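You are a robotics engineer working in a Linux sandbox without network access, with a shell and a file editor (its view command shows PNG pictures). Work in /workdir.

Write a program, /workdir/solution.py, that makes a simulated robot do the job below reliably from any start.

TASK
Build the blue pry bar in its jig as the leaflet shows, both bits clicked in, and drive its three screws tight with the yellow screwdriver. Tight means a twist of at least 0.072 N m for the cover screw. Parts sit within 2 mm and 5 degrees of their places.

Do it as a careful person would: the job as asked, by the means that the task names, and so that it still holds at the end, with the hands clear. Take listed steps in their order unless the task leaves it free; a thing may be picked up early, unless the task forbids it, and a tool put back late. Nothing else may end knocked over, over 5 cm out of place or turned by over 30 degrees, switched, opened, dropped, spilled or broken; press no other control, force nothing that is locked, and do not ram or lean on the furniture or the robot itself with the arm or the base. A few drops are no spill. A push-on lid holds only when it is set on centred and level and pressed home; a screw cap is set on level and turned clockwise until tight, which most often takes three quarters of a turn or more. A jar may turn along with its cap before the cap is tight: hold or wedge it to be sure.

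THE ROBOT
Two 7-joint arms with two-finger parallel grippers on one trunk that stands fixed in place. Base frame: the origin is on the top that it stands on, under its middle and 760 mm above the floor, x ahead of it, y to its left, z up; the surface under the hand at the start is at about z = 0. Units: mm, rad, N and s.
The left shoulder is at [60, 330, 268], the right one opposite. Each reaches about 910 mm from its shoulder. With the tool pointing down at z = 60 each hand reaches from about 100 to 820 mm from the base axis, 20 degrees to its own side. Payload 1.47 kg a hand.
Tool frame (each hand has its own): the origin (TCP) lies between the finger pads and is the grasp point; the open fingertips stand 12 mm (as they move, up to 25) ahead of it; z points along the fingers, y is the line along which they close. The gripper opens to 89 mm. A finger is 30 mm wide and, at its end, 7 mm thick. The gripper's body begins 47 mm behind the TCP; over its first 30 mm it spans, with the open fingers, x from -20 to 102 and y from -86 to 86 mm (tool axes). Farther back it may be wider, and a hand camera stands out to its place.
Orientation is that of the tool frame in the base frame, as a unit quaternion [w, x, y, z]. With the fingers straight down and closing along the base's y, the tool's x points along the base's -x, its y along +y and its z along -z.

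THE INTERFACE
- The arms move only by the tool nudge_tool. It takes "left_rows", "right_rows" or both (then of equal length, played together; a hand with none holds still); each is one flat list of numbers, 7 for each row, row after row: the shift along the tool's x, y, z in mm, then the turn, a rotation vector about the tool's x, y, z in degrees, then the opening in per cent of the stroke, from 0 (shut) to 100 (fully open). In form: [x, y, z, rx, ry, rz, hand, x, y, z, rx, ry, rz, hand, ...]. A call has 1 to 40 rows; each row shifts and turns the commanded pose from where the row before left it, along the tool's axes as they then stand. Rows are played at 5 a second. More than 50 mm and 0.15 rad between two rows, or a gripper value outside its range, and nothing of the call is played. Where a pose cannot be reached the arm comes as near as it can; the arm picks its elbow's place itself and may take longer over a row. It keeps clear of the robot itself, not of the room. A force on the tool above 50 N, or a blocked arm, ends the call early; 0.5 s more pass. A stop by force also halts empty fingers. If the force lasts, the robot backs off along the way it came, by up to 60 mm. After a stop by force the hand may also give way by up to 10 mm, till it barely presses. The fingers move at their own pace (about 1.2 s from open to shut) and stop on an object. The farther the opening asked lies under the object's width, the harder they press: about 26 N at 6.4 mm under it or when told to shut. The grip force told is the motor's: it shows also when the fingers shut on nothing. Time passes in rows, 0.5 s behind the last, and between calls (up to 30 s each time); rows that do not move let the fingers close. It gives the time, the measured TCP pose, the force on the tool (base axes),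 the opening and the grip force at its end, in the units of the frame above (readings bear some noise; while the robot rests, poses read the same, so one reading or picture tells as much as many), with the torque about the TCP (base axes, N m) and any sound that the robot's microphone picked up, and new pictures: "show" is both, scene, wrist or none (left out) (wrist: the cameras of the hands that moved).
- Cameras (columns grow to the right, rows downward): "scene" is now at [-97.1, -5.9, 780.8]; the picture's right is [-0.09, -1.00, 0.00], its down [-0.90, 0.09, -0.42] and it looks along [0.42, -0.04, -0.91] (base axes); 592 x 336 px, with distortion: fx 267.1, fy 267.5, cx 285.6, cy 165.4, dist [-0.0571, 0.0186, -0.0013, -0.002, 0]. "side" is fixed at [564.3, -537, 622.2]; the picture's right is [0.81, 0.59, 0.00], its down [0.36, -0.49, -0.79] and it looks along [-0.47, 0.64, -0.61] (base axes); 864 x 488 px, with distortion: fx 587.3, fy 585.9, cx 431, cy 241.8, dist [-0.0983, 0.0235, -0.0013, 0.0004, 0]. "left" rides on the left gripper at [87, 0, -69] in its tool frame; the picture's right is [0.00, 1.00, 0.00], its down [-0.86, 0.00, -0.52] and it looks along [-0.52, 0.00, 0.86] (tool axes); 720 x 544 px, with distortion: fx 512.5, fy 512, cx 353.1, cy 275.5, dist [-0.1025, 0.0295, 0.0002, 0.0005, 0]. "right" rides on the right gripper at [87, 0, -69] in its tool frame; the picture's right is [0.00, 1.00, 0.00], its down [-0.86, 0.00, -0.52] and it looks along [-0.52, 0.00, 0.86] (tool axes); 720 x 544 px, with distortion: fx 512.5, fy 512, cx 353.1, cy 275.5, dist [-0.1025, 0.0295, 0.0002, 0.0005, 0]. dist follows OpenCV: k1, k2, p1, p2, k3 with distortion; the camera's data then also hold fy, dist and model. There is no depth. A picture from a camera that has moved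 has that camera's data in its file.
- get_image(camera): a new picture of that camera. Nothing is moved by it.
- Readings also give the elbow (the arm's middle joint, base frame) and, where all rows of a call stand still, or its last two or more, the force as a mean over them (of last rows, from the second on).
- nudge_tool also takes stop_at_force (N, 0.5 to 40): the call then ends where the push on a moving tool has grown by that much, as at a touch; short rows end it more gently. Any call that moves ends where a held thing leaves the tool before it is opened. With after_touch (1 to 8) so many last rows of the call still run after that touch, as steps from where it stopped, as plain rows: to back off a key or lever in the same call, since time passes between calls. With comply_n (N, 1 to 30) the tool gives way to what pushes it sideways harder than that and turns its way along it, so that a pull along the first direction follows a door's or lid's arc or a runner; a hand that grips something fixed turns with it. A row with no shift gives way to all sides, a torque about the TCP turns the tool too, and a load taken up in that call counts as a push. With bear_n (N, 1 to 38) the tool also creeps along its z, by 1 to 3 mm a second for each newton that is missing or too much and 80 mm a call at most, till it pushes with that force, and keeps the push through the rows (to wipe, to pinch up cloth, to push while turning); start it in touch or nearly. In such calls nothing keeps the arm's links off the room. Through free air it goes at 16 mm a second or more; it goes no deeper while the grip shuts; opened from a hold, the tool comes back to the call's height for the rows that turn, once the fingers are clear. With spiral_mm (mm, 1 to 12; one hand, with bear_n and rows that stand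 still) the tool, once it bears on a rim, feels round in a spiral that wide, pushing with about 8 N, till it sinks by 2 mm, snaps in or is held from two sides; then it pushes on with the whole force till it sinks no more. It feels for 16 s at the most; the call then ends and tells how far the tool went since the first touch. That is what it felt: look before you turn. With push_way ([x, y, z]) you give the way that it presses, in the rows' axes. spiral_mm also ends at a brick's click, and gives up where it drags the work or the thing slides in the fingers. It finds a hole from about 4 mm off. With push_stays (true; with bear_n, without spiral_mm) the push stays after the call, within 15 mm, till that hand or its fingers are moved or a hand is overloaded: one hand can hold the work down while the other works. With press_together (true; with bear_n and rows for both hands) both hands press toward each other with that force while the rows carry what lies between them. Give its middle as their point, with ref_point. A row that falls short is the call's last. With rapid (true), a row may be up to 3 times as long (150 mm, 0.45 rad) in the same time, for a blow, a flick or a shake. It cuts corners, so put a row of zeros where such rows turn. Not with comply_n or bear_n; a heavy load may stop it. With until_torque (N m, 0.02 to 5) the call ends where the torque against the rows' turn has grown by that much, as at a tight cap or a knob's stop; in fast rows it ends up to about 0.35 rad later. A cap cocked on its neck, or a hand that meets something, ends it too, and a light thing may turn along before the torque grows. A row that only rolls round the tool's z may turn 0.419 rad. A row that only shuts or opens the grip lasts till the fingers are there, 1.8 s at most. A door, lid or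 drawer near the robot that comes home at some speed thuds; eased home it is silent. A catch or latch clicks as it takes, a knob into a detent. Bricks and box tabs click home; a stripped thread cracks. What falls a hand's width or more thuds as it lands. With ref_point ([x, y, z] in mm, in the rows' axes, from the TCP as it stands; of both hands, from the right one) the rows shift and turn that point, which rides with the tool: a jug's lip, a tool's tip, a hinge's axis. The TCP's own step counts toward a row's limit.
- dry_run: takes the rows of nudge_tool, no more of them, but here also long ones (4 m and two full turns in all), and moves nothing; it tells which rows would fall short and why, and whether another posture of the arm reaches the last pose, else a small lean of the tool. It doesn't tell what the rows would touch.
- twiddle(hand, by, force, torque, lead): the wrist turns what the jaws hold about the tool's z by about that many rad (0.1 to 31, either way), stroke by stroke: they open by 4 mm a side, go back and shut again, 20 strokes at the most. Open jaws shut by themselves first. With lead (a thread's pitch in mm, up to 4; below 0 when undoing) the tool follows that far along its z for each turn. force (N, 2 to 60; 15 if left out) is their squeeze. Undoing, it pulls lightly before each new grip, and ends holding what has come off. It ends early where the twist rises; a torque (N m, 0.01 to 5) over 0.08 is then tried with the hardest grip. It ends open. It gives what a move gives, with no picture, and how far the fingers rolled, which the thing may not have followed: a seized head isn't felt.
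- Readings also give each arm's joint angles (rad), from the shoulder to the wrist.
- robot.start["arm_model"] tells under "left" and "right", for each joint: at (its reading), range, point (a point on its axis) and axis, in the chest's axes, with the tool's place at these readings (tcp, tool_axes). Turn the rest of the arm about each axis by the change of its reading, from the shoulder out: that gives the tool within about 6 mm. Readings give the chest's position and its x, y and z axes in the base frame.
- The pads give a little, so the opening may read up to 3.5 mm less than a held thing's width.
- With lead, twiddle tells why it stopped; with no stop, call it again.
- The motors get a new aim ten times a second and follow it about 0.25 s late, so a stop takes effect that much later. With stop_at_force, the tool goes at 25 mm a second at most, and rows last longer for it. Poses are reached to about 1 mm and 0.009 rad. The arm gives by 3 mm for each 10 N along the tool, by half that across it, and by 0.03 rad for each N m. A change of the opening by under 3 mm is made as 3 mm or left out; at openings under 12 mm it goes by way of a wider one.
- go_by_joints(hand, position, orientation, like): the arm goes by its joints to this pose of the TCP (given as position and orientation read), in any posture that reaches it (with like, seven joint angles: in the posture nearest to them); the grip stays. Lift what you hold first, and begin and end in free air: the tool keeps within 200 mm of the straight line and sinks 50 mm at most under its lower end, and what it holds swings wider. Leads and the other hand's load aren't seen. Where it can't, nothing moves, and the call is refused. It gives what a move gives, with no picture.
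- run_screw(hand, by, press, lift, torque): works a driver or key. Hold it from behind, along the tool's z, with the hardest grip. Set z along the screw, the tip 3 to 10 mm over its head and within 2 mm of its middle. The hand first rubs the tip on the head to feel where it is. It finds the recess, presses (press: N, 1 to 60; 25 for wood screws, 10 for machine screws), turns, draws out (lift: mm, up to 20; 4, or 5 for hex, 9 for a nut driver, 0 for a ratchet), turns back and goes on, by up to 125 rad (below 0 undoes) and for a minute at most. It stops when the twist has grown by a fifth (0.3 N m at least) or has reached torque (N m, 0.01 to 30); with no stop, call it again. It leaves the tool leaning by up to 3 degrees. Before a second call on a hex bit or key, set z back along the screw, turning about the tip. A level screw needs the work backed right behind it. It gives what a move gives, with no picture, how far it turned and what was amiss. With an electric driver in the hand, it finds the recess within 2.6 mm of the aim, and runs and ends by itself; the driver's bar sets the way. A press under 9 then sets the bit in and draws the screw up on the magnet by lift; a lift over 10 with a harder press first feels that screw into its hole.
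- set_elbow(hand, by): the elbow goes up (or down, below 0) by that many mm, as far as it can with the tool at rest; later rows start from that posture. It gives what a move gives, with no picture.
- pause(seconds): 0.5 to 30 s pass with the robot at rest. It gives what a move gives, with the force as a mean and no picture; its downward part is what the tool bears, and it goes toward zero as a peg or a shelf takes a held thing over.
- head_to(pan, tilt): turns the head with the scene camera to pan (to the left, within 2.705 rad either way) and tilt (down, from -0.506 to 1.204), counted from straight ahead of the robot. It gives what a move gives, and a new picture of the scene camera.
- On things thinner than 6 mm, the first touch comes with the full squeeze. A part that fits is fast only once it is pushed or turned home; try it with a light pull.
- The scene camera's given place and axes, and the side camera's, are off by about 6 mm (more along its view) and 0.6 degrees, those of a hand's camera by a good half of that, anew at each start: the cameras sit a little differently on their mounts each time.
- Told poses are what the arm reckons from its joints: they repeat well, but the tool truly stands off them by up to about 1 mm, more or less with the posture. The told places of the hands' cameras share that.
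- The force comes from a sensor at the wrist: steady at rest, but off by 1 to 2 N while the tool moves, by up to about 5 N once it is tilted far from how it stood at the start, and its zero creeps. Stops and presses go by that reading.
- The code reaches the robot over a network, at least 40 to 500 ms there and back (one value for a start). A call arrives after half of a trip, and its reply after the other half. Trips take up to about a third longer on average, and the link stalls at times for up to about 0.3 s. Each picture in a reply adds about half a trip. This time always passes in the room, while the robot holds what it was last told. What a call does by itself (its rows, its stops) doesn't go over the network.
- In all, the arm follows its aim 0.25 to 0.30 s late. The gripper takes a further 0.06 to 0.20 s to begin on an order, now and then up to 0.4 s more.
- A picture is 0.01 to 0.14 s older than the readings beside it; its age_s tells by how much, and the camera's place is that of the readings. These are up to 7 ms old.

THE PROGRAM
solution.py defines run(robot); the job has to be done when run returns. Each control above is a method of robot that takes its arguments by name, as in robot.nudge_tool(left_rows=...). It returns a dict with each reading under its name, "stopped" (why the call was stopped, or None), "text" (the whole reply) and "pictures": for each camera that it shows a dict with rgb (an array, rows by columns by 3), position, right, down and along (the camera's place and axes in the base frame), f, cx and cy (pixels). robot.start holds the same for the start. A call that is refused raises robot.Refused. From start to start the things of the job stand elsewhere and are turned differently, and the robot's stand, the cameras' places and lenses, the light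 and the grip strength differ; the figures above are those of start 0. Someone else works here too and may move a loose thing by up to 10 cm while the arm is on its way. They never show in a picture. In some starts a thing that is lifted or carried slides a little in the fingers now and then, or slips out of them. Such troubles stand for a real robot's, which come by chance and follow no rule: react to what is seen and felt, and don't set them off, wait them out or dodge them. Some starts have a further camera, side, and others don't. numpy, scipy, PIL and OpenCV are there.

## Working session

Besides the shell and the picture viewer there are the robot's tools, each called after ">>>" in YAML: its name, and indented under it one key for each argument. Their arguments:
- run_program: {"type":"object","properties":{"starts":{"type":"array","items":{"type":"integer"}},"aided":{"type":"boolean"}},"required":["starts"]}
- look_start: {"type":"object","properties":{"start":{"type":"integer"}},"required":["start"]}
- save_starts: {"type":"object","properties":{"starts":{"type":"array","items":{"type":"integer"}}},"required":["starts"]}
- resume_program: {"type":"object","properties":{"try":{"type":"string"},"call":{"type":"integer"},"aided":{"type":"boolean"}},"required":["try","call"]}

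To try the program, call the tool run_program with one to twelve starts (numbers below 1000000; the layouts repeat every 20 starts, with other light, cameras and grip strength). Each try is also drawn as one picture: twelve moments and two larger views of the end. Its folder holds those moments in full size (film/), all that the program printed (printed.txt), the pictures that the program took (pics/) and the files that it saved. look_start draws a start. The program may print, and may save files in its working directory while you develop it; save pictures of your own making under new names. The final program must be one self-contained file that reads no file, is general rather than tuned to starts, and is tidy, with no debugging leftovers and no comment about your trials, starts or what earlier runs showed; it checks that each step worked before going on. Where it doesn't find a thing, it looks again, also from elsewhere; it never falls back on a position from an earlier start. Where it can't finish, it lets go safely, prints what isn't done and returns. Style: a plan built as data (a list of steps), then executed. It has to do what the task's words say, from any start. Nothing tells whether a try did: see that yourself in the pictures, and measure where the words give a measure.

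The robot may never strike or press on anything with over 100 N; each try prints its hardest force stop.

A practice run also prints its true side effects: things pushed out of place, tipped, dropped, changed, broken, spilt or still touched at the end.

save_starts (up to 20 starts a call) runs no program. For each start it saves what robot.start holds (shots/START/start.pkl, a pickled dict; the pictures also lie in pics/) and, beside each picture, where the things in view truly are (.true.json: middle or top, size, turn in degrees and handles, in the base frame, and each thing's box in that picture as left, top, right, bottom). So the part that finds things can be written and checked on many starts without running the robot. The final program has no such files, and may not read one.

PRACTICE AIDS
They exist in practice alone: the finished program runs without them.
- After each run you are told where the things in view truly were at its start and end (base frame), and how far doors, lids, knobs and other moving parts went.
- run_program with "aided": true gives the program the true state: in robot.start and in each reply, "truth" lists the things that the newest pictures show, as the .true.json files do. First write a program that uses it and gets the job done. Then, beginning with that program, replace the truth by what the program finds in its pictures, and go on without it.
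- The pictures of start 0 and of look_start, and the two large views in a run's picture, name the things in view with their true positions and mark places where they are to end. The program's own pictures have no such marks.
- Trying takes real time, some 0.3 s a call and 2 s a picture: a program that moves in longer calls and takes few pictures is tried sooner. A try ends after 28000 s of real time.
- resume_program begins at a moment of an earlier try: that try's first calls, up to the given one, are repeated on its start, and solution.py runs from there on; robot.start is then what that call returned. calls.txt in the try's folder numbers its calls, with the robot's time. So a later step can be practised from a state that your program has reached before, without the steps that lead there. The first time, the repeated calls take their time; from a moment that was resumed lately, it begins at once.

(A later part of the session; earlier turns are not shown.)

```bash
cd /workdir; ls dev; wc -l dev/m_*.py
```

```text
an1.py
ba0.py
ba1.py
ba_drv.py
ba_jig.pkl
ba_tray.pkl
base0.py
build.sh
cal1.pkl
cal1.py
cal2.py
call.py
lay.py
layouts.pkl
logwrap.py
m_find.py
m_head.py
m_job.py
m_job_draft.py
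m_motion.py
m_shapes.py
m_vision.py
mont.py
motion0.py
mounts.pkl
resume.sh
short.sh
t_find.py
t_heads.py
t_room.py
tools.py
vis0.py
x_collect.py
x_hand.py
x_reach.py
x_reach2.py
  157 dev/m_find.py
   75 dev/m_head.py
  589 dev/m_job.py
  240 dev/m_job_draft.py
  164 dev/m_motion.py
  234 dev/m_shapes.py
  182 dev/m_vision.py
 1641 total
```

```bash
cd /workdir; cat dev/m_head.py dev/m_shapes.py dev/m_vision.py
```

```text
import copy

import cv2
import numpy as np
from scipy.spatial import ConvexHull
from scipy.spatial.transform import Rotation


# ---------------------------------------------------------------- poses (4 x 4 matrices; mm and degrees)

def rot(axis, degrees):
    return Rotation.from_euler(axis, degrees, degrees=True).as_matrix()


def turn(vector):
    """The rotation matrix of a rotation vector in degrees."""
    return Rotation.from_rotvec(np.array(vector, float), degrees=True).as_matrix()


def turn_of(R):
    return Rotation.from_matrix(R).as_rotvec(degrees=True)


def pose(p=(0, 0, 0), R=None):
    T = np.eye(4)
    T[:3, 3] = p
    if R is not None:
        T[:3, :3] = R
    return T


def flat(x, y, z, yaw=0.):
    return pose((x, y, z), rot('z', yaw))


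def inv(T):
    return pose(-T[:3, :3].T @ T[:3, 3], T[:3, :3].T)


def carry(T, points):
    return np.asarray(points, float) @ T[:3, :3].T + T[:3, 3]


def raised(T, dz):
    return pose((0, 0, dz)) @ T


def norm(v):
    return np.linalg.norm(v, axis=-1)


def unit(v):
    v = np.asarray(v, float)
    return v / np.maximum(norm(v), 1e-9)[..., None]


def wrap(degrees):
    return (degrees + 180.) % 360. - 180.


def bearing(v):
    return float(np.degrees(np.arctan2(v[1], v[0])))


def angle(a, b):
    return float(np.degrees(np.arccos(np.clip(unit(a) @ unit(b), -1, 1))))


def steps(reach, step):
    """Evenly spaced values from -reach to reach, 0 among them."""
    n = int(np.ceil(reach / step))
    return np.arange(-n, n + 1) * float(step)


UP = np.array([0., 0., 1.])


# ---------------------------------------------------------------- what the things look like

class Shape:
    """A thing as a camera sees it: points on its edges, convex solids that hide edges, and spots of known colour.

    An edge row holds a point, a tangent, the normals of its two faces, and whether it shows as a line when both
    faces are in view. Otherwise it shows only as an outline.
    """

    def __init__(self):
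        self.edges = np.zeros((0, 13))
        self.solids = []
        self.corners = np.zeros((0, 3))
        self.spots = []

    def line(self, a, b, n1=UP, n2=UP, mark=True, step=2.):
        a, b = np.array(a, float), np.array(b, float)
        n = max(1, int(norm(b - a) / step))
        points = a + np.outer((np.arange(n) + .5) / n, b - a)
        rest = np.tile([*unit(b - a), *unit(n1), *unit(n2), mark], (n, 1))
        self.edges = np.vstack([self.edges, np.c_[points, rest]])

    def outline(self, ring, z, mark=False, step=2.):
        """The rim of a level face that lies on the left of the ring."""
        for a, b in zip(ring, [*ring[1:], ring[0]]):
            out = np.array([b[1] - a[1], a[0] - b[0], 0.])
            self.line((*a, z), (*b, z), UP, unit(out) - .03 * UP, mark, step)

    def circle(self, x, y, z, r, n=16):
        for a in np.arange(n) * 2 * np.pi / n:
            c, s = np.cos(a), np.sin(a)
            self.edges = np.vstack([self.edges, [x + r * c, y + r * s, z, -s, c, 0, *UP, *UP, 1]])

    def solid(self, points):
        points = np.array(points, float)
        self.solids.append(np.unique(ConvexHull(points).equations.round(5), axis=0))
        self.corners = np.vstack([self.corners, points])

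    def prism(self, ring, low, high):
        self.solid([(*p, z) for p in ring for z in (low, high)])

    def lathe(self, profile, place=np.eye(4), sides=24, marks=(), facets=False, step=2., section=1.):
        """A body turned about the z of place; profile is a list of (z, radius), marks the z of visible rings."""
        a = np.arange(sides) * 2 * np.pi / sides
        u, v = section * np.cos(a), section * np.sin(a)
        rings = np.array([carry(place, np.c_[r * u, r * v, np.full(sides, z)]) for z, r in profile])
        faces = unit(np.cross(np.roll(rings[:-1], -1, 1) - rings[:-1], rings[1:] - rings[:-1]))
        cap = np.tile(place[:3, 2], (1, sides, 1))
        faces = np.concatenate([-cap, faces, cap])
        for i, (z, _) in enumerate(profile):
            for j in range(sides):
                self.line(rings[i, j], rings[i, (j + 1) % sides], faces[i, j], faces[i + 1, j], z in marks, step)
                if i:
                    self.line(rings[i - 1, j], rings[i, j], faces[i, j - 1], faces[i, j], facets, step)
        for i in range(len(profile) - 1):
            self.solid(rings[i:i + 2].reshape(-1, 3))

    def add(self, other, T):
        """Takes in the edges and solids of another shape that stands at T."""
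        turned = (other.edges[:, 3:12].reshape(-1, 3) @ T[:3, :3].T).reshape(-1, 9)
        self.edges = np.vstack([self.edges, np.c_[carry(T, other.edges[:, :3]), turned, other.edges[:, 12]]])
        self.solids += [planes @ inv(T) for planes in other.solids]
        self.corners = np.vstack([self.corners, carry(T, other.corners)])

    def paint(self, colour, xs, ys, z):
        """Spots that have this colour; 'not blue' and the like for spots that do not."""
        self.spots.append((colour, np.array([(x, y, z) for x in xs for y in ys], float)))


def box(x0, x1, y0, y1):
    return [(x0, y0), (x1, y0), (x1, y1), (x0, y1)]


ALONG_X = pose(R=rot('y', 90) @ rot('z', 90))

# The three plates share one frame: x runs to the pry tip, z = 0 is the underside.
SCREW_HOLES = (-65.5, -11.5, 70.5)
PINS = (-54.5, 60.)
POCKETS = (10., 40.)
DRIVER_LENGTH = 204.
NOTCH = [(-44.6, -11), (-44.2, -9.2), (-46, -7.7), (-44.6, -5.8), (-39.2, -4.1), (-36, -4.4), (-25.3, -11)]
NOSE = [(73.6, -11), (79.5, -6.1), (79.5, 6.1), (73.6, 11)]


def blue_plate(cover):
    s, top = Shape(), 3 if cover else 4
    s.outline([(-79.5, -11), *NOTCH, *NOSE, (-79.5, 11)], top)
    for x in SCREW_HOLES:
        s.circle(x, 0, top, 2.9 if cover else 2.35)
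    s.paint('blue', np.arange(-74, 71, 12), [7.5], top)
    s.paint('blue', [-74, -62, -50, *np.arange(-20, 71, 12)], [-7.5], top)
    s.paint('not blue', [-40, -36], [-8.5], top)
    s.paint('not blue', np.arange(-70, 71, 20), [-16, 16], top)
    s.paint('not blue', [-84, 84], [-6, 0, 6], top)
    s.paint('not blue' if cover else 'blue', np.arange(0, 51, 10), [0], top)
    if cover:
        for part in (box(-79.5, -4.6, -4, 11), box(-25, 73.6, -11, -4.8), box(-5, 73.6, 4.8, 11), box(54.6, 79.5, -6, 6)):
            s.prism(part, 0, top)
        s.outline(box(-4.6, 54.6, -4.8, 4.8)[::-1], top, mark=True)
        for x in PINS:
            s.circle(x, 0, top, 2., 12)
    else:
        s.prism(box(-79.5, 73.6, -4, 11), 0, top)
        s.prism(box(-25, 73.6, -11, 0), 0, top)
        for x in PINS:
            s.lathe([(top, 1.5), (12.5, 1.5), (15.3, .8)], pose((x, 0, 0)), sides=12)
    return s


def core():
    s = Shape()
    ring = [(-79.4, -11), *NOTCH, (87.1, -11), (87.1, 11), (-79.4, 11)]
    s.outline(ring, 6)
    s.edges = s.edges[s.edges[:, 0] < 87]
    s.line((87.1, -11, 6), (87.1, 11, 6))
    s.line((106.5, -10.7, 1), (106.5, 10.7, 1))
    for y in (-1, 1):
        s.line((87.1, 11 * y, 6), (106.5, 10.7 * y, 1), UP, (0, y, 0), False)
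    s.prism(box(-79.4, 87.1, -4, 11), 0, 6)
    s.prism(box(-25, 87.1, -11, 0), 0, 6)
    s.solid([(x, y, z) for x, h in ((87.1, 6), (106.5, 1)) for y in (-10.7, 10.7) for z in (0, h)])
    for x in SCREW_HOLES:
        s.circle(x, 0, 6, 2.9)
    for x in PINS:
        s.circle(x, 0, 6, 2., 12)
    for x, colour in zip(POCKETS, ('red', 'green')):
        s.outline(box(x - 14, x + 14, -4.3, 4.3)[::-1], 6)
        for y in (-7.6, 7.6):
            s.circle(x, y, 6, 1.9, 12)
        s.paint(colour, [x], [-7.6, 7.6], 6)
    s.paint('grey', [-74, -48, -30, -20, 25, 65, 80], [-2, 7], 6)
    return s


def clip():
    """Its origin is under its pin hole."""
    s = Shape()
    back = [(-17.9, 1.2), (4.7, 1.2), (9., 5.8), (26.5, 5.8), (32.3, 1.3), (35., 2.8)]
    for (x0, z0), (x1, z1) in zip(back, back[1:]):
        top = (z0 - z1, 0, x1 - x0)
        s.solid([(x, y, z - d) for x, z in ((x0, z0), (x1, z1)) for y in (-5.9, 5.9) for d in (0, 1.2)])
        s.line((x0, -5.9, z0), (x0, 5.9, z0), top, top, step=1.5)
        for y in (-5.9, 5.9):
            s.line((x0, y, z0), (x1, y, z1), top, (0, y, 0), step=1.5)
    s.line((35, -5.9, 2.8), (35, 5.9, 2.8), step=1.5)
    s.circle(-11, 0, 1.2, 2.95)
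    s.circle(0, 0, 1.2, 2., 12)
    s.paint('gold', [-16, -5.5, 3], [-4, 4], 1.2)
    s.paint('gold', [12, 18, 24], [-3.5, 0, 3.5], 5.8)
    s.paint('not gold', [-12, 0, 12, 24], [-9, 9], 1.2)
    return s


def bit(colour):
    """Its origin is the middle of its axis; x runs to its tip."""
    s = Shape()
    s.lathe([(-12.4, 3.2), (-11.8, 3.67), (-5.7, 3.67), (-.4, 3.67)], ALONG_X, 6, (-12.4, -5.7, -.4), True, 1.)
    if colour == 'red':
        s.solid([(x, y, z * h) for x, h in ((0, 2.4), (12.5, .4)) for y in (-2.2, 2.2) for z in (-1, 1)])
        s.line((12.5, -2.9, .4), (12.5, 2.9, .4), step=1.)
        for y in (-2.95, 2.95):
            s.line((0, y, 0), (12.5, y, .4), step=1.)
    else:
        s.lathe([(0, 2.95), (7.8, 2.95), (12.5, .4)], ALONG_X, step=1.)
    s.paint(colour, [-4.4, -3, -1.7], [-2, 0, 2], 2.8)
    s.paint('not ' + colour, [-9, 3], [-2, 0, 2], 2.8)
    s.paint('grey', [-10, -8, 2, 4, 6, 8, 10], [0], 2.4)
    return s


def screw(whole):
    """Its origin is the end of its shank; z runs to its head."""
    s = Shape()
    s.lathe([(11, 4.45), (14.2, 4.45), (15.3, 4.1), (16, 3.4)], marks=(14.2, 16), step=1.)
    if whole:
        s.lathe([(0, 2.), (.7, 2.4), (11, 2.4)], step=.6)
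    return s


def jig():
    """Its origin is on the bench under its middle; x runs the way its arrow points."""
    s = Shape()
    s.outline(box(-109.7, 109.7, -32.8, 32.8), 16, step=3.)
    s.outline(box(-92.7, 65.8, -7.85, 7.85), 22.2, mark=True)
    s.outline([(84.2, -8.05), (102.2, 0), (84.2, 8.05)], 16, mark=True, step=1.5)
    s.prism(box(-110, 110, -33, 33), 0, 16)
    s.prism(box(-92.7, 65.8, -7.85, 7.85), 16, 22)
    for x, y, top, r in [(x, y, 29.3, 1.4) for x, y in (*box(-75.9, 40.1, -14.5, 14.5), (-96.4, 0))] + [(69.5, 0, 25.6, 1.8)]:
        s.lathe([(16, 3), (top - 3.5, 3), (top, r)], pose((x, y, 0)), sides=12, marks=(top,), step=3.)
    s.paint('yellow', [88, 92], [-2.5, 0, 2.5], 16)
    s.paint('not yellow', [88, 96], [-12, 12], 16)
    s.paint('grey', np.arange(-100, 101, 25), [-28, 26], 16)
    return s


def screwdriver(whole):
    """Its origin is the middle of its butt; x runs to its tip. The handle is a rounded square."""
    s = Shape()
    s.lathe([(104 if whole else 180, 2.4), (196, 2.4), (DRIVER_LENGTH, .5)], ALONG_X, sides=16, step=2. if whole else 3.)
    if whole:
        a = np.arange(24) * np.pi / 12
        section = 1 - .037 * np.cos(a) + .022 * np.sin(a) + .035 * np.cos(2 * a) - .044 * np.cos(4 * a) + .023 * np.sin(4 * a)
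        handle = [(0, 3.7), (1.2, 9.4), (3.8, 13.3), (8.6, 16.3), (17.4, 16.3), (41, 16.1), (54, 16), (66.2, 14.7),
                  (78.5, 12.2), (85.2, 12.4), (94.2, 13.3), (99.2, 12.3), (102, 10), (102.9, 3.1)]
        s.lathe(handle, ALONG_X, marks=(17.4, 78.5), step=3., section=section)
        s.paint('yellow', [7, 13, 85, 92, 99], [-7, 0, 7], 10)
        s.paint('not yellow', [25, 40, 55, 70, 112], [-7, 7], 10)
    return s


def finger_reach(gap):
    """How far the fingertips stand ahead of the TCP at this opening."""
    return float(np.interp(gap, [0, 20, 32, 45, 67, 89], [25, 25.2, 24.8, 23.6, 19.3, 12]))


def fingers(gap):
    """Both fingers in the tool frame, with the edges that show as their outline in the hand's own camera."""
    s = Shape()
    tip = finger_reach(gap)
    for side in (-1, 1):
        s.prism(box(-15.5, 15.5, side * gap / 2, side * (gap / 2 + 8)), -60, tip + .5)
        s.prism(box(-15.5, 15.5, side * gap / 2, side * (gap / 2 + 10)), -60, tip - 17)
        for ends in ([(-9, 0, -1.7), (9, 0, -1.7)], [(-14.35, 0, -7), (-14.43, 0, -32)], [(13, 3, .45), (13, 6, .45)],
                     [(15, 7.52, -5), (15, 7.52, -15)], [(15, 8.46, -22), (15, 8.57, -36)]):
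            s.line(*[(x, side * (gap / 2 + y), tip + z) for x, y, z in ends], (1, 0, 0), (1, 0, 0), step=.8)
    return s


SHAPES = {'jig': jig(), 'screwdriver': screwdriver(True), 'tip': screwdriver(False),
          'back plate': blue_plate(False), 'core': core(),
          'cover plate': blue_plate(True), 'clip': clip(), 'red bit': bit('red'), 'green bit': bit('green'),
          'screw': screw(True), 'head': screw(False)}


# ---------------------------------------------------------------- fitting shapes to pictures

def moved(T, x):
    """T shifted by x[:3] and turned by x[3:], both along its own axes."""
    return T @ pose(x[:3], turn(x[3:6]))


def pick(image, uv):
    """The image's values at these pixel places."""
    grid = uv.reshape(-1, uv.shape[-2], 2).astype(np.float32)
    rows = [cv2.remap(image, g[..., 0], g[..., 1], cv2.INTER_LINEAR) for g in np.array_split(grid, 1 + len(grid) // 30000)]
    return np.concatenate(rows).reshape(uv.shape[:-1] + image.shape[2:])


class View:
    """One picture of a hand's camera, with the poses of the camera and of the tool."""

    def __init__(self, picture, tool, gap, mount, tint):
        self.rgb, self.tool, self.gap, self.tint = picture['rgb'], tool, gap, tint
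        self.camera = tool @ mount
        self.focus = np.array([picture['f'], picture.get('fy', picture['f'])], float)
        self.centre = np.array([picture['cx'], picture['cy']], float)
        self.dist = np.array(picture.get('dist', np.zeros(5)), float)
        self.size = np.array(self.rgb.shape[1::-1])
        self.smooth = cv2.GaussianBlur(self.rgb.astype(np.float32), (0, 0), .7)
        self.blinds = [(fingers(gap), tool)]
        self.cache = {}

    def project(self, points, camera=None):
        q = carry(inv(self.camera if camera is None else camera), points)
        x, y = (np.clip(q[..., i] / np.maximum(q[..., 2], 1e-3), -1.5, 1.5) for i in (0, 1))
        k1, k2, p1, p2, k3 = self.dist
        r = x * x + y * y
        g = 1 + r * (k1 + r * (k2 + r * k3))
        bent = np.stack([x * g + 2 * p1 * x * y + p2 * (r + 2 * x * x), y * g + p1 * (r + 2 * y * y) + 2 * p2 * x * y], -1)
        return bent * self.focus + self.centre

    def sees(self, points, others=(), slack=.35):
        """Which points lie in the picture with neither a finger nor one of the other (shape, pose) before them."""
        uv = self.project(points)
        seen = ((uv > 4) & (uv < self.size - 5)).all(-1)
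        for shape, T in [*self.blinds, *others]:
            start, eye = carry(inv(T), points), carry(inv(T), self.camera[:3, 3])
            for planes in shape.solids:
                height = start @ planes[:, :3].T + planes[:, 3]
                rate = eye @ planes[:, :3].T + planes[:, 3] - height
                cross = -(height + slack) / np.where(abs(rate) < 1e-9, 1e-9, rate)
                enter = np.where(rate <= -1e-9, cross, 0).max(1).clip(0)
                leave = np.where(rate > -1e-9, cross, 1).min(1)
                seen &= leave <= enter
        return seen

    def edges(self, shape, T, others=()):
        """The points and tangents, in the shape's frame, of the edges that show when it stands at T."""
        e = shape.edges
        sight = unit(carry(inv(T), self.camera[:3, 3]) - e[:, :3])
        a, b = (sight * e[:, 6:9]).sum(1) > 0, (sight * e[:, 9:12]).sum(1) > 0
        e = e[((a != b) | (a & b & (e[:, 12] > 0))) & (abs((sight * e[:, 3:6]).sum(1)) < .97)]
        if len(e):
            e = e[self.sees(carry(T, e[:, :3]), [(shape, T), *others])]
        return e[:, :3], e[:, 3:6]

    def normals(self, T, points, tangents):
        uv = self.project(carry(T, points))
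        along = unit(self.project(carry(T, points + .1 * tangents)) - uv)
        return uv, np.c_[-along[:, 1], along[:, 0]]

    def seek(self, uv, normals, reach):
        """How far along each normal the picture's nearest strong edge lies, and how strong it is."""
        s = steps(reach + 1, .5)
        line = uv[:, None] + normals[:, None] * s[None, :, None]
        across = np.c_[normals[:, 1], -normals[:, 0]][:, None]
        profile = sum(pick(self.smooth, line + k * across) for k in (-1, 0, 1)) / 3
        slope = norm(profile[:, 2:] - profile[:, :-2]) / np.sqrt(profile[:, 1:-1].mean(2) + 20) * 11
        peak = (slope[:, 1:-1] >= slope[:, :-2]) & (slope[:, 1:-1] > slope[:, 2:])
        worth = peak * np.sqrt(slope[:, 1:-1]) * np.exp(-.6 * (s[2:-2] / reach) ** 2)
        i, n = worth.argmax(1) + 1, np.arange(len(uv))
        a, b, c = slope[n, i - 1], slope[n, i], slope[n, i + 1]
        return s[i + 1] + (.25 * (a - c) / np.minimum(a - 2 * b + c, -1e-6)).clip(-.5, .5), b * peak.any(1)

    def edge_maps(self, spread):
        """For eight ways that an edge may face, how clearly there is one within so many pixels (0 to 1)."""
        if spread not in self.cache:
            self.cache[spread] = edge_maps(self.smooth, spread)
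        return self.cache[spread]

    def search(self, shape, T, offsets, spread, others=()):
        """Of the poses that these offsets make of T, the one whose edges match best, and its score."""
        points, tangents = self.edges(shape, T, others)
        if len(points) < 8:
            return T, 0.
        keep = np.unique(np.linspace(0, len(points) - 1, 160).astype(int))
        points, tangents = points[keep], tangents[keep]
        way = facing(self.normals(T, points, tangents)[1])
        offsets = np.array(offsets, float)
        shifted = np.einsum('kij,nj->kni', turn(offsets[:, 3:]), points) + offsets[:, None, :3]
        uv = np.rint(self.project(carry(T, shifted))).astype(int).clip(0, self.size - 1)
        score = self.edge_maps(spread)[way, uv[..., 1], uv[..., 0]].mean(1)
        return moved(T, offsets[score.argmax()]), float(score.max())


def facing(normals):
    return np.rint(np.arctan2(normals[:, 1], normals[:, 0]) / np.pi * 8).astype(int) % 8


def edge_maps(image, spread):
    gx, gy = (cv2.Sobel(image, cv2.CV_32F, *d, scale=1 / 8) for d in ((1, 0), (0, 1)))
    gain = 121 / (image.mean(2) + 20)
    xx, xy, yy = ((a * b).sum(2) * gain for a, b in ((gx, gx), (gx, gy), (gy, gy)))
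    strength = np.sqrt(xx + yy) + 1e-6
    crest = (strength / cv2.dilate(strength, np.ones((3, 3), np.uint8))) ** 2
    level = strength ** 2 / (strength ** 2 + 9 ** 2) * crest
    maps = []
    for a in np.arange(8) * np.pi / 8:
        agree = ((xx - yy) * np.cos(2 * a) + 2 * xy * np.sin(2 * a)) / strength ** 2
        m = (level * agree.clip(0) ** 2).astype(np.float32)
        if spread:
            disc = cv2.getStructuringElement(cv2.MORPH_ELLIPSE, (2 * spread + 1,) * 2)
            m = cv2.GaussianBlur(cv2.dilate(m, disc), (0, 0), .5 * spread)
        maps.append(m)
    return np.array(maps)


def offsets(*ranges):
    """All combinations of (reach, step) along x, y, z and about x, y, z; None stands for no change."""
    axes = [steps(*r) if r else [0.] for r in ranges]
    return np.stack(np.meshgrid(*axes, indexing='ij'), -1).reshape(-1, 6)


def solve(residuals, x, sigma, width, rounds=4):
    """Robust Gauss-Newton with a prior of zero mean and these standard deviations on x."""
    for _ in range(rounds):
        r = residuals(x)
        J = np.array([(residuals(x + 1e-3 * d) - r) / 1e-3 for d in np.eye(len(x))]).T
        w = 1 / (1 + (r / width) ** 2) ** 2 / (3 * width) ** 2
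        H = J.T @ (J * w[:, None]) + np.diag(sigma ** -2.)
        x = x - np.linalg.solve(H, J.T @ (w * r) + x / sigma ** 2)
    return x


def matches(view, shape, T, reach, others=()):
    """Edge points of the shape at T with the places and normals of the picture's edges next to them."""
    points, tangents = view.edges(shape, T, others)
    if not len(points):
        return points, np.zeros((0, 2)), np.zeros((0, 2)), np.zeros(0)
    uv, normals = view.normals(T, points, tangents)
    away, strength = view.seek(uv, normals, reach)
    found = strength > 7
    return points[found], (uv + normals * away[:, None])[found], normals[found], np.where(found, away, np.inf)


def refine(views, shape, T, sigma, others=(), reaches=(4, 3, 2, 2), start=None):
    """The pose near T that fits the pictures best, and the share of its edges that the last one shows there."""
    x = np.zeros(6)
    if start is not None:
        D = inv(T) @ start
        x = np.r_[D[:3, 3], turn_of(D[:3, :3])]
    for reach in reaches:
        found = [(view, *matches(view, shape, moved(T, x), reach, others)[:3]) for view in views]
        if len(found[-1][1]) < 8:
            return T, 0.

        def residuals(x):
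            at = moved(T, x)
            return np.concatenate([((view.project(carry(at, points)) - uv) * normals).sum(1)
                                   for view, points, uv, normals in found])
        x = solve(residuals, x, np.array(sigma, float), max(.7, reach / 2.5))
    away = matches(views[-1], shape, moved(T, x), 2, others)[3]
    return moved(T, x), float((abs(away) < 1).sum() / (len(away) + 5))


def calibrate(views):
    """The camera's true pose on its hand, from the outline of the open fingers, and how well that was seen."""
    view = copy.copy(views[0])
    view.smooth, view.cache, view.blinds = np.max([v.smooth for v in views], 0), {}, []
    outline = fingers(view.gap)
    outline.solids = []
    T = view.search(outline, view.tool, offsets(*[(12, 1.2)] * 3, None, None, None), 4)[0]
    T, share = refine([view], outline, T, (5, 5, 5, .2, .2, .2), reaches=(6, 4, 3, 2, 2))
    return inv(T) @ view.camera, share
```

```bash
cd /workdir; cat dev/m_find.py dev/m_motion.py
```

```text
# ---------------------------------------------------------------- finding things

def ramp(v, low, high):
    return ((v - low) / (high - low)).clip(0, 1)


def hues(rgb, tint):
    """Red over green, yellow over blue, and how much yellower than halfway from wood to brass the pixels are."""
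    r, g, b = np.moveaxis(np.log(rgb + 4), -1, 0)
    rosy, warm = r - g - tint[0], (r + g) / 2 - b - tint[1]
    return rosy, warm, .36 * np.tanh(warm / .92) - rosy


def tint_of(views):
    """The camera's colour cast, from pictures of the dark bench with the wooden board on it."""
    rgb = np.vstack([v.smooth[:340:3, ::3].reshape(-1, 3) for v in views])
    tint = np.median(hues(rgb, (.1, .2))[:2], 1)
    rosy, warm, brassy = hues(rgb, tint)
    wood = (warm > .4) & (abs(brassy + .05) < .13) & (rgb.max(1) > 100)
    if wood.sum() > 300:
        tint[0] -= np.median(brassy[wood]) + .05
    return tint


def colours(rgb, tint):
    """For each colour's name, how well these pixels show it (0 to 1)."""
    rosy, warm, brassy = hues(rgb, tint)
    lit = ramp(rgb.max(-1), 30, 55)
    return {'blue': lit * ramp(-warm, .15, .35) * ramp(-rosy, .08, .22),
            'red': lit * ramp(rosy - .5 * warm, .1, .25) * ramp(rosy, .1, .25),
            'green': lit * ramp(-rosy, .06, .16) * ramp(warm, -.2, -.05),
            'yellow': lit * ramp(warm, .35, .6) * ramp(brassy, .03, .08) * ramp(rosy, -.1, 0),
            'gold': lit * ramp(warm, .15, .35) * ramp(brassy, -.035, .015) * ramp(rosy, -.1, 0),
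            'wood': lit * ramp(warm, .25, .45) * ramp(-brassy, -.04, 0) * ramp(brassy, -.25, -.17),
            'grey': ramp(rgb.max(-1), 50, 85) * ramp(-abs(warm), -.45, -.25) * ramp(-abs(rosy), -.25, -.15)}


def agreement(shares, names):
    """One score from the shares of each group of spots that show their colour."""
    weights = np.array([.4 if name.startswith('not') else 1. for name in names])
    return np.exp(np.tensordot(weights / weights.sum(), np.log(.1 + .9 * np.array(shares)), 1))


def colour_score(view, shape, T, others=()):
    shares = []
    for name, spots in shape.spots:
        points = carry(T, spots)
        has = colours(pick(view.smooth, view.project(points)[None])[0], view.tint)[name.split()[-1]]
        shares.append(np.where(view.sees(points, others), 1 - has if name.startswith('not') else has, .5).mean())
    return float(agreement(shares, [name for name, _ in shape.spots]))


def plan_view(view, area, z, grain):
    """The picture as seen from straight above on the level z: places, pixels, and which of them are in view."""
    x0, x1, y0, y1 = area
    places = np.stack(np.broadcast_arrays(np.arange(x0, x1, grain)[:, None], np.arange(y0, y1, grain), z), -1)
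    coarse = places[::4, ::4]
    seen = view.sees(coarse.reshape(-1, 3)).reshape(coarse.shape[:2]).repeat(4, 0).repeat(4, 1)
    return places, pick(view.smooth, view.project(places)), seen[:places.shape[0], :places.shape[1]]


def distinct(ranked, count, gap, twist=25):
    """The first so many of these (score, pose) that are not near a better one."""
    kept = []
    for score, T in ranked:
        if all(norm((T - K)[:2, 3]) > gap or angle(T[:3, 0], K[:3, 0]) > twist for _, K in kept):
            kept.append((score, T))
            if len(kept) == count:
                break
    return kept


def by_colour(view, shape, area, level, count):
    """Level poses at which the shape's colours match the picture best."""
    names, spots = zip(*shape.spots)
    reach = norm(np.vstack(spots)[:, :2]).max()
    grain, anchor = (1. if reach > 40 else .5), spots[0][len(spots[0]) // 2]
    places, rgb, seen = plan_view(view, area, level + anchor[2], grain)
    maps, rim = colours(rgb, view.tint), int(2.2 * reach / grain)
    stride = 3 if names[0] == 'blue' else 2
    seeds = np.argwhere((maps[names[0]] * seen)[::stride, ::stride] > .4) * stride
    maps = {name: np.pad(np.where(seen, maps[name.split()[-1]], .5), rim, constant_values=.5) for name in set(names)}
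    yaws = np.arange(0, 360, np.degrees(2.5 * grain / reach))
    scores = np.zeros((len(yaws), len(seeds)))
    for i, yaw in enumerate(yaws):
        shares = []
        for name, points in shape.spots:
            cells = seeds[:, None] + rim + np.rint(((points - anchor) @ rot('z', yaw).T)[:, :2] / grain).astype(int)
            has = maps[name][cells[..., 0], cells[..., 1]].mean(1)
            shares.append(1 - has if name.startswith('not') else has)
        scores[i] = agreement(shares, names)
    best = zip(*np.unravel_index(np.argsort(-scores, None)[:1500], scores.shape))
    return distinct(((scores[i, j], flat(*places[tuple(seeds[j])], yaws[i]) @ pose(-anchor)) for i, j in best), count, 6)


def settle(view, shape, T, others=(), slack=4., depth=8.):
    """Fits the shape to the picture from a rough pose; gives a score and the pose."""
    centre = shape.corners.mean(0)
    reach = norm(shape.corners - centre).max()
    sight = view.camera[:3, 3] - carry(T, centre)
    pixel = norm(sight) / view.focus[0]
    spread = int(np.clip(round(slack / pixel / 3), 1, 4))
    step = 1.3 * spread * pixel
    swing = np.degrees(step / reach)
    grid = offsets((slack, step), (slack, step), None, None, None, (min(3 * swing, 12), swing))
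    stride = step * norm(sight) / reach
    tries = [view.search(shape, pose(unit(sight) * d) @ T, grid, spread, others)
             for d in (steps(depth, stride) if depth > stride / 2 else [0])]
    start = max(tries, key=lambda t: t[1])[0]
    T, share = refine([view], shape, start, (5, 5, 3, 1.5, 1.5, 5), others, (spread + 2, 3, 2, 2))
    return share * colour_score(view, shape, T, others), T


def find_shape(view, shape, area, levels, others=()):
    """Poses that the shape may have in the picture, as (score, pose), the best first."""
    rough = [T for z in levels for score, T in by_colour(view, shape, area, z, 6) if score > .45]
    return distinct(sorted((settle(view, shape, T, others) for T in rough), key=lambda t: -t[0]), 4, 6)


def find_heads(view, area, levels):
    """Bright, grey discs of the size of a screw's head, as (score, pose) with the head at each of these levels."""
    eye, z = view.camera[:3, 3], np.median(levels)
    grain = max(.3, .6 * (eye[2] - z) / view.focus[0])
    places, rgb, seen = plan_view(view, area, z, grain)
    light = np.log(rgb[..., 2] + 15)
    grey = colours(rgb, view.tint)['grey'].astype(np.float32)
    inner, outer = (cv2.blur(light, (int(width / grain) | 1,) * 2) for width in (6, 13))
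    seeds = np.argwhere(seen & (inner > outer + .02))
    if not len(seeds):
        return []

    def ring(image, radius):
        a = np.arange(16) * np.pi / 8
        return pick(image, seeds[:, None, ::-1] + radius / grain * np.c_[np.cos(a), np.sin(a)]).T
    rim, ground = np.maximum(ring(light, 3.1), ring(light, 3.7)), np.minimum(ring(light, 4.7), ring(light, 5.3))
    step = (rim - ground).mean(0)
    even = ramp(step / (rim.std(0) + .02), 1, 7) * ramp(step / (rim.std(0) + ground.std(0) + .03), .5, 3.5)
    recess = ramp(rim.mean(0) - np.sort(ring(light, 1.9), 0)[:5].mean(0), -.12, .1)
    score = np.zeros_like(light)
    score[tuple(seeds.T)] = np.sqrt(even) * recess * ring(grey, 3.2).mean(0)
    peaks = np.argwhere((score == cv2.dilate(score, np.ones((11, 11), np.uint8))) & (score > .15))
    peaks = peaks[np.argsort(-score[tuple(peaks.T)])[:14]]
    return [(float(score[i, j]), pose(eye + (places[i, j] - eye) * (level - eye[2]) / (z - eye[2]) - 16 * UP))
            for i, j in peaks for level in levels]


def find_board(views, area):
    """Points around the rim of the wooden board."""
    plans = [plan_view(view, area, 8, 3.) for view in views]
    wood = np.max([colours(rgb, view.tint)['wood'] * seen for view, (_, rgb, seen) in zip(views, plans)], 0) > .5
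    rims = cv2.findContours(wood.astype(np.uint8), cv2.RETR_EXTERNAL, cv2.CHAIN_APPROX_NONE)[0]
    if not rims:
        return np.zeros((0, 3))
    j, i = max(rims, key=cv2.contourArea)[:, 0].T
    return plans[0][0][i, j]


# ---------------------------------------------------------------- moving a hand

class Trouble(Exception):
    """A step did not work."""


FLIP = np.diag([1., -1., -1.])
SHOULDERS = {'left': np.array([60., 330., 268.]), 'right': np.array([60., -330., 268.])}
MOUNT = pose((87, 0, -69), rot('y', -31.17) @ rot('z', 90))
STROKE = 88.9
LANDING = np.diag([.35] * 3 + [.13] * 3) ** 2


def pointing_down(yaw, lean=0.):
    """Tool axes with the camera toward yaw; lean swings the fingers toward that side."""
    return rot('z', yaw) @ rot('y', -lean) @ FLIP


def heading(R):
    """The yaw of pointing_down that is nearest to these tool axes."""
    _, _, z, w = Rotation.from_matrix(R @ FLIP).as_quat()
    return wrap(np.degrees(2 * np.arctan2(z, w)))


class Hand:
    """One arm. Rows count from the commanded pose, which is not told, so it is kept here as aim.

    load names the thing in its fingers, held is that thing's pose in the tool frame, source the pose it lay at.
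    """

    def __init__(self, robot, name):
        self.robot, self.name, self.shoulder = robot, name, SHOULDERS[name]
        self.side = 1 if name == 'left' else -1
        self.mount, self.tint, self.opening = MOUNT, None, STROKE
        self.load = self.held = self.source = None
        self.read(robot.start)
        self.reset()

    def read(self, reply):
        w, x, y, z = reply[self.name + '_orientation']
        self.at = pose(reply[self.name + '_position'], Rotation.from_quat([x, y, z, w]).as_matrix())
        self.gap = reply[self.name + '_finger_gap']
        self.force = np.array(reply[self.name + '_wrist_force'])
        self.joints = np.array(reply[self.name + '_joint angles'])
        self.reply = reply

    def radius(self, p):
        return float(norm((p - self.shoulder)[:2]))

    def twist(self, T):
        """How far the camera's side is turned from pointing away from the shoulder."""
        return wrap(heading(T[:3, :3]) - bearing(T[:3, 3] - self.shoulder))

    def room(self, *poses):
        """About how many mm the arm has to spare at the worst of these poses."""
        spare = []
        for T in poses:
            tcp, body, wrist, camera = carry(T, [(0, 0, 0), (0, 0, -130), (0, 0, -247), (102, 0, -69)])
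            spare += [self.radius(body) - np.interp(tcp[2], (45, 105, 210), (194, 178, 154)),
                      norm((body - self.shoulder * (1, -1, 1))[:2]) - np.interp(tcp[2], (105, 210), (178, 234)),
                      min(norm((camera - self.shoulder * (1, y, 1))[:2]) for y in (-1, 1)) - 110,
                      norm(camera[:2]) - 100, norm(body[:2]) - 125, 715 - self.radius(wrist), 2 * (168 - abs(self.twist(T))),
                      640 - np.hypot(self.radius(wrist) - 76, wrist[2] - self.shoulder[2])]
        return float(min(spare))

    def posture(self, T):
        """Joint angles near those that reach T with the elbow up."""
        out = T[:3, 3] - 247 * T[:3, 2] - self.shoulder
        r, z = norm(out[:2]) - 76, out[2]
        d = np.clip(np.hypot(r, z), 150, 640)
        lift = np.pi / 2 - np.arctan2(z, r) - np.arccos((297.7 ** 2 + d * d - 351.2 ** 2) / (2 * 297.7 * d)) - .177
        bend = np.arccos((d * d - 297.7 ** 2 - 351.2 ** 2) / (2 * 297.7 * 351.2)) + .4
        roll = np.radians(np.clip(self.twist(T), -170, 170))
        return [float(a) for a in (-self.side * np.radians(bearing(out)), lift, 0, bend, 0, np.pi - lift - bend, self.side * roll)]

    def path(self, A, B, step=45., swing=8.):
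        """Poses on the straight way from A to B, turning the way round that the wrist allows."""
        ends = [bearing(T[:3, 3] - self.shoulder) + self.twist(T) for T in (A, B)]
        first, last = (rot('z', -h) @ T[:3, :3] for h, T in zip(ends, (A, B)))
        tilt, shift = turn_of(last @ first.T), B[:3, 3] - A[:3, 3]
        n = int(np.ceil(max(1, norm(shift) / step, (abs(ends[1] - ends[0]) + norm(tilt)) / swing)))
        return [pose(A[:3, 3] + shift * t, rot('z', ends[0] + (ends[1] - ends[0]) * t) @ turn(tilt * t) @ first)
                for t in np.arange(1, n + 1) / n]

    def rows(self, start, poses):
        rows = []
        for T in poses:
            D = inv(start) @ T
            rows += [*D[:3, 3], *turn_of(D[:3, :3]), 100 * self.opening / STROKE]
            start = T
        return {self.name + '_rows': [float(v) for v in rows]}

    def play(self, poses, free=True, **options):
        """Plays up to 40 poses and says whether the last was reached; free means that nothing is touched."""
        start, goal = self.aim, poses[-1]
        self.read(self.robot.nudge_tool(**self.rows(start, poses), **options))
        stopped = self.reply['stopped'] or 'out of reach' in self.reply['text']
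        if stopped:
            way = unit(goal[:3, 3] - start[:3, 3])
            goal = pose(way * ((self.at - goal)[:3, 3] @ way)) @ goal
            self.doubt[:3, :3] += 2 * np.outer(way, way)
        self.follow(goal, free and not stopped)
        if 'now the measured' in self.reply['text']:
            self.reset()
        return not stopped

    def follow(self, goal, weigh):
        """Takes goal as the new aim; a Kalman filter mends it from where the tool came to rest."""
        shift = (goal - self.aim)[:3, 3]
        F = np.eye(6)
        F[:3, 3:] = np.radians(np.cross(np.eye(3), shift)).T
        self.aim, self.doubt = goal, F @ self.doubt @ F.T + LANDING / 300
        miss = np.r_[(self.at - goal)[:3, 3], turn_of(self.at[:3, :3] @ goal[:3, :3].T)]
        if norm(miss[:3]) > 3 or norm(miss[3:]) > 1.5:
            self.reset()
        elif weigh and norm(shift) > 1:
            gain = self.doubt @ np.linalg.inv(self.doubt + LANDING)
            self.doubt = self.doubt - gain @ self.doubt
            mend = gain @ miss
            self.aim = pose(goal[:3, 3] + mend[:3], turn(mend[3:]) @ goal[:3, :3])

    def reset(self):
        self.aim, self.doubt = self.at, 2 * LANDING

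    def go(self, *goals, step=45., swing=8., **options):
        """Goes through these poses in straight lines."""
        poses = []
        for goal in goals:
            poses += self.path(poses[-1] if poses else self.aim, goal, step, swing)
        poses.append(poses[-1])
        while poses:
            part, poses = poses[:40], poses[40:]
            if not self.play(part, **({} if poses else options)):
                raise Trouble(f'the {self.name} hand stopped short: {self.reply["stopped"] or "out of reach"}')

    def feel(self, goal, force, step=1.2):
        """Goes slowly toward goal until it touches something; gives how many mm short it came to rest."""
        shift = goal[:3, 3] - self.aim[:3, 3]
        self.play(self.path(self.aim, goal, max(step, norm(shift) / 38)) + [goal], False, stop_at_force=force)
        return float((goal - self.at)[:3, 3] @ unit(shift))

    def swing_to(self, T):
        """Goes to T by the joints, elbow up; for high, free air only."""
        x, y, z, w = Rotation.from_matrix(T[:3, :3]).as_quat()
        self.read(self.robot.go_by_joints(hand=self.name, position=[float(v) for v in T[:3, 3]],
                                          orientation=[float(v) for v in (w, x, y, z)], like=self.posture(T)))
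        self.reset()

    def grip(self, opening):
        self.opening = opening
        self.play([self.aim] * 2, False)

    def let_go(self, margin):
        self.grip(min(self.gap + margin, STROKE))
        self.load = None

    def view(self):
        return View(self.reply['pictures'][self.name], self.at, self.gap, self.mount, self.tint)

    def look(self, *goals):
        self.go(*goals or [self.aim], show='wrist')
        return self.view()
```

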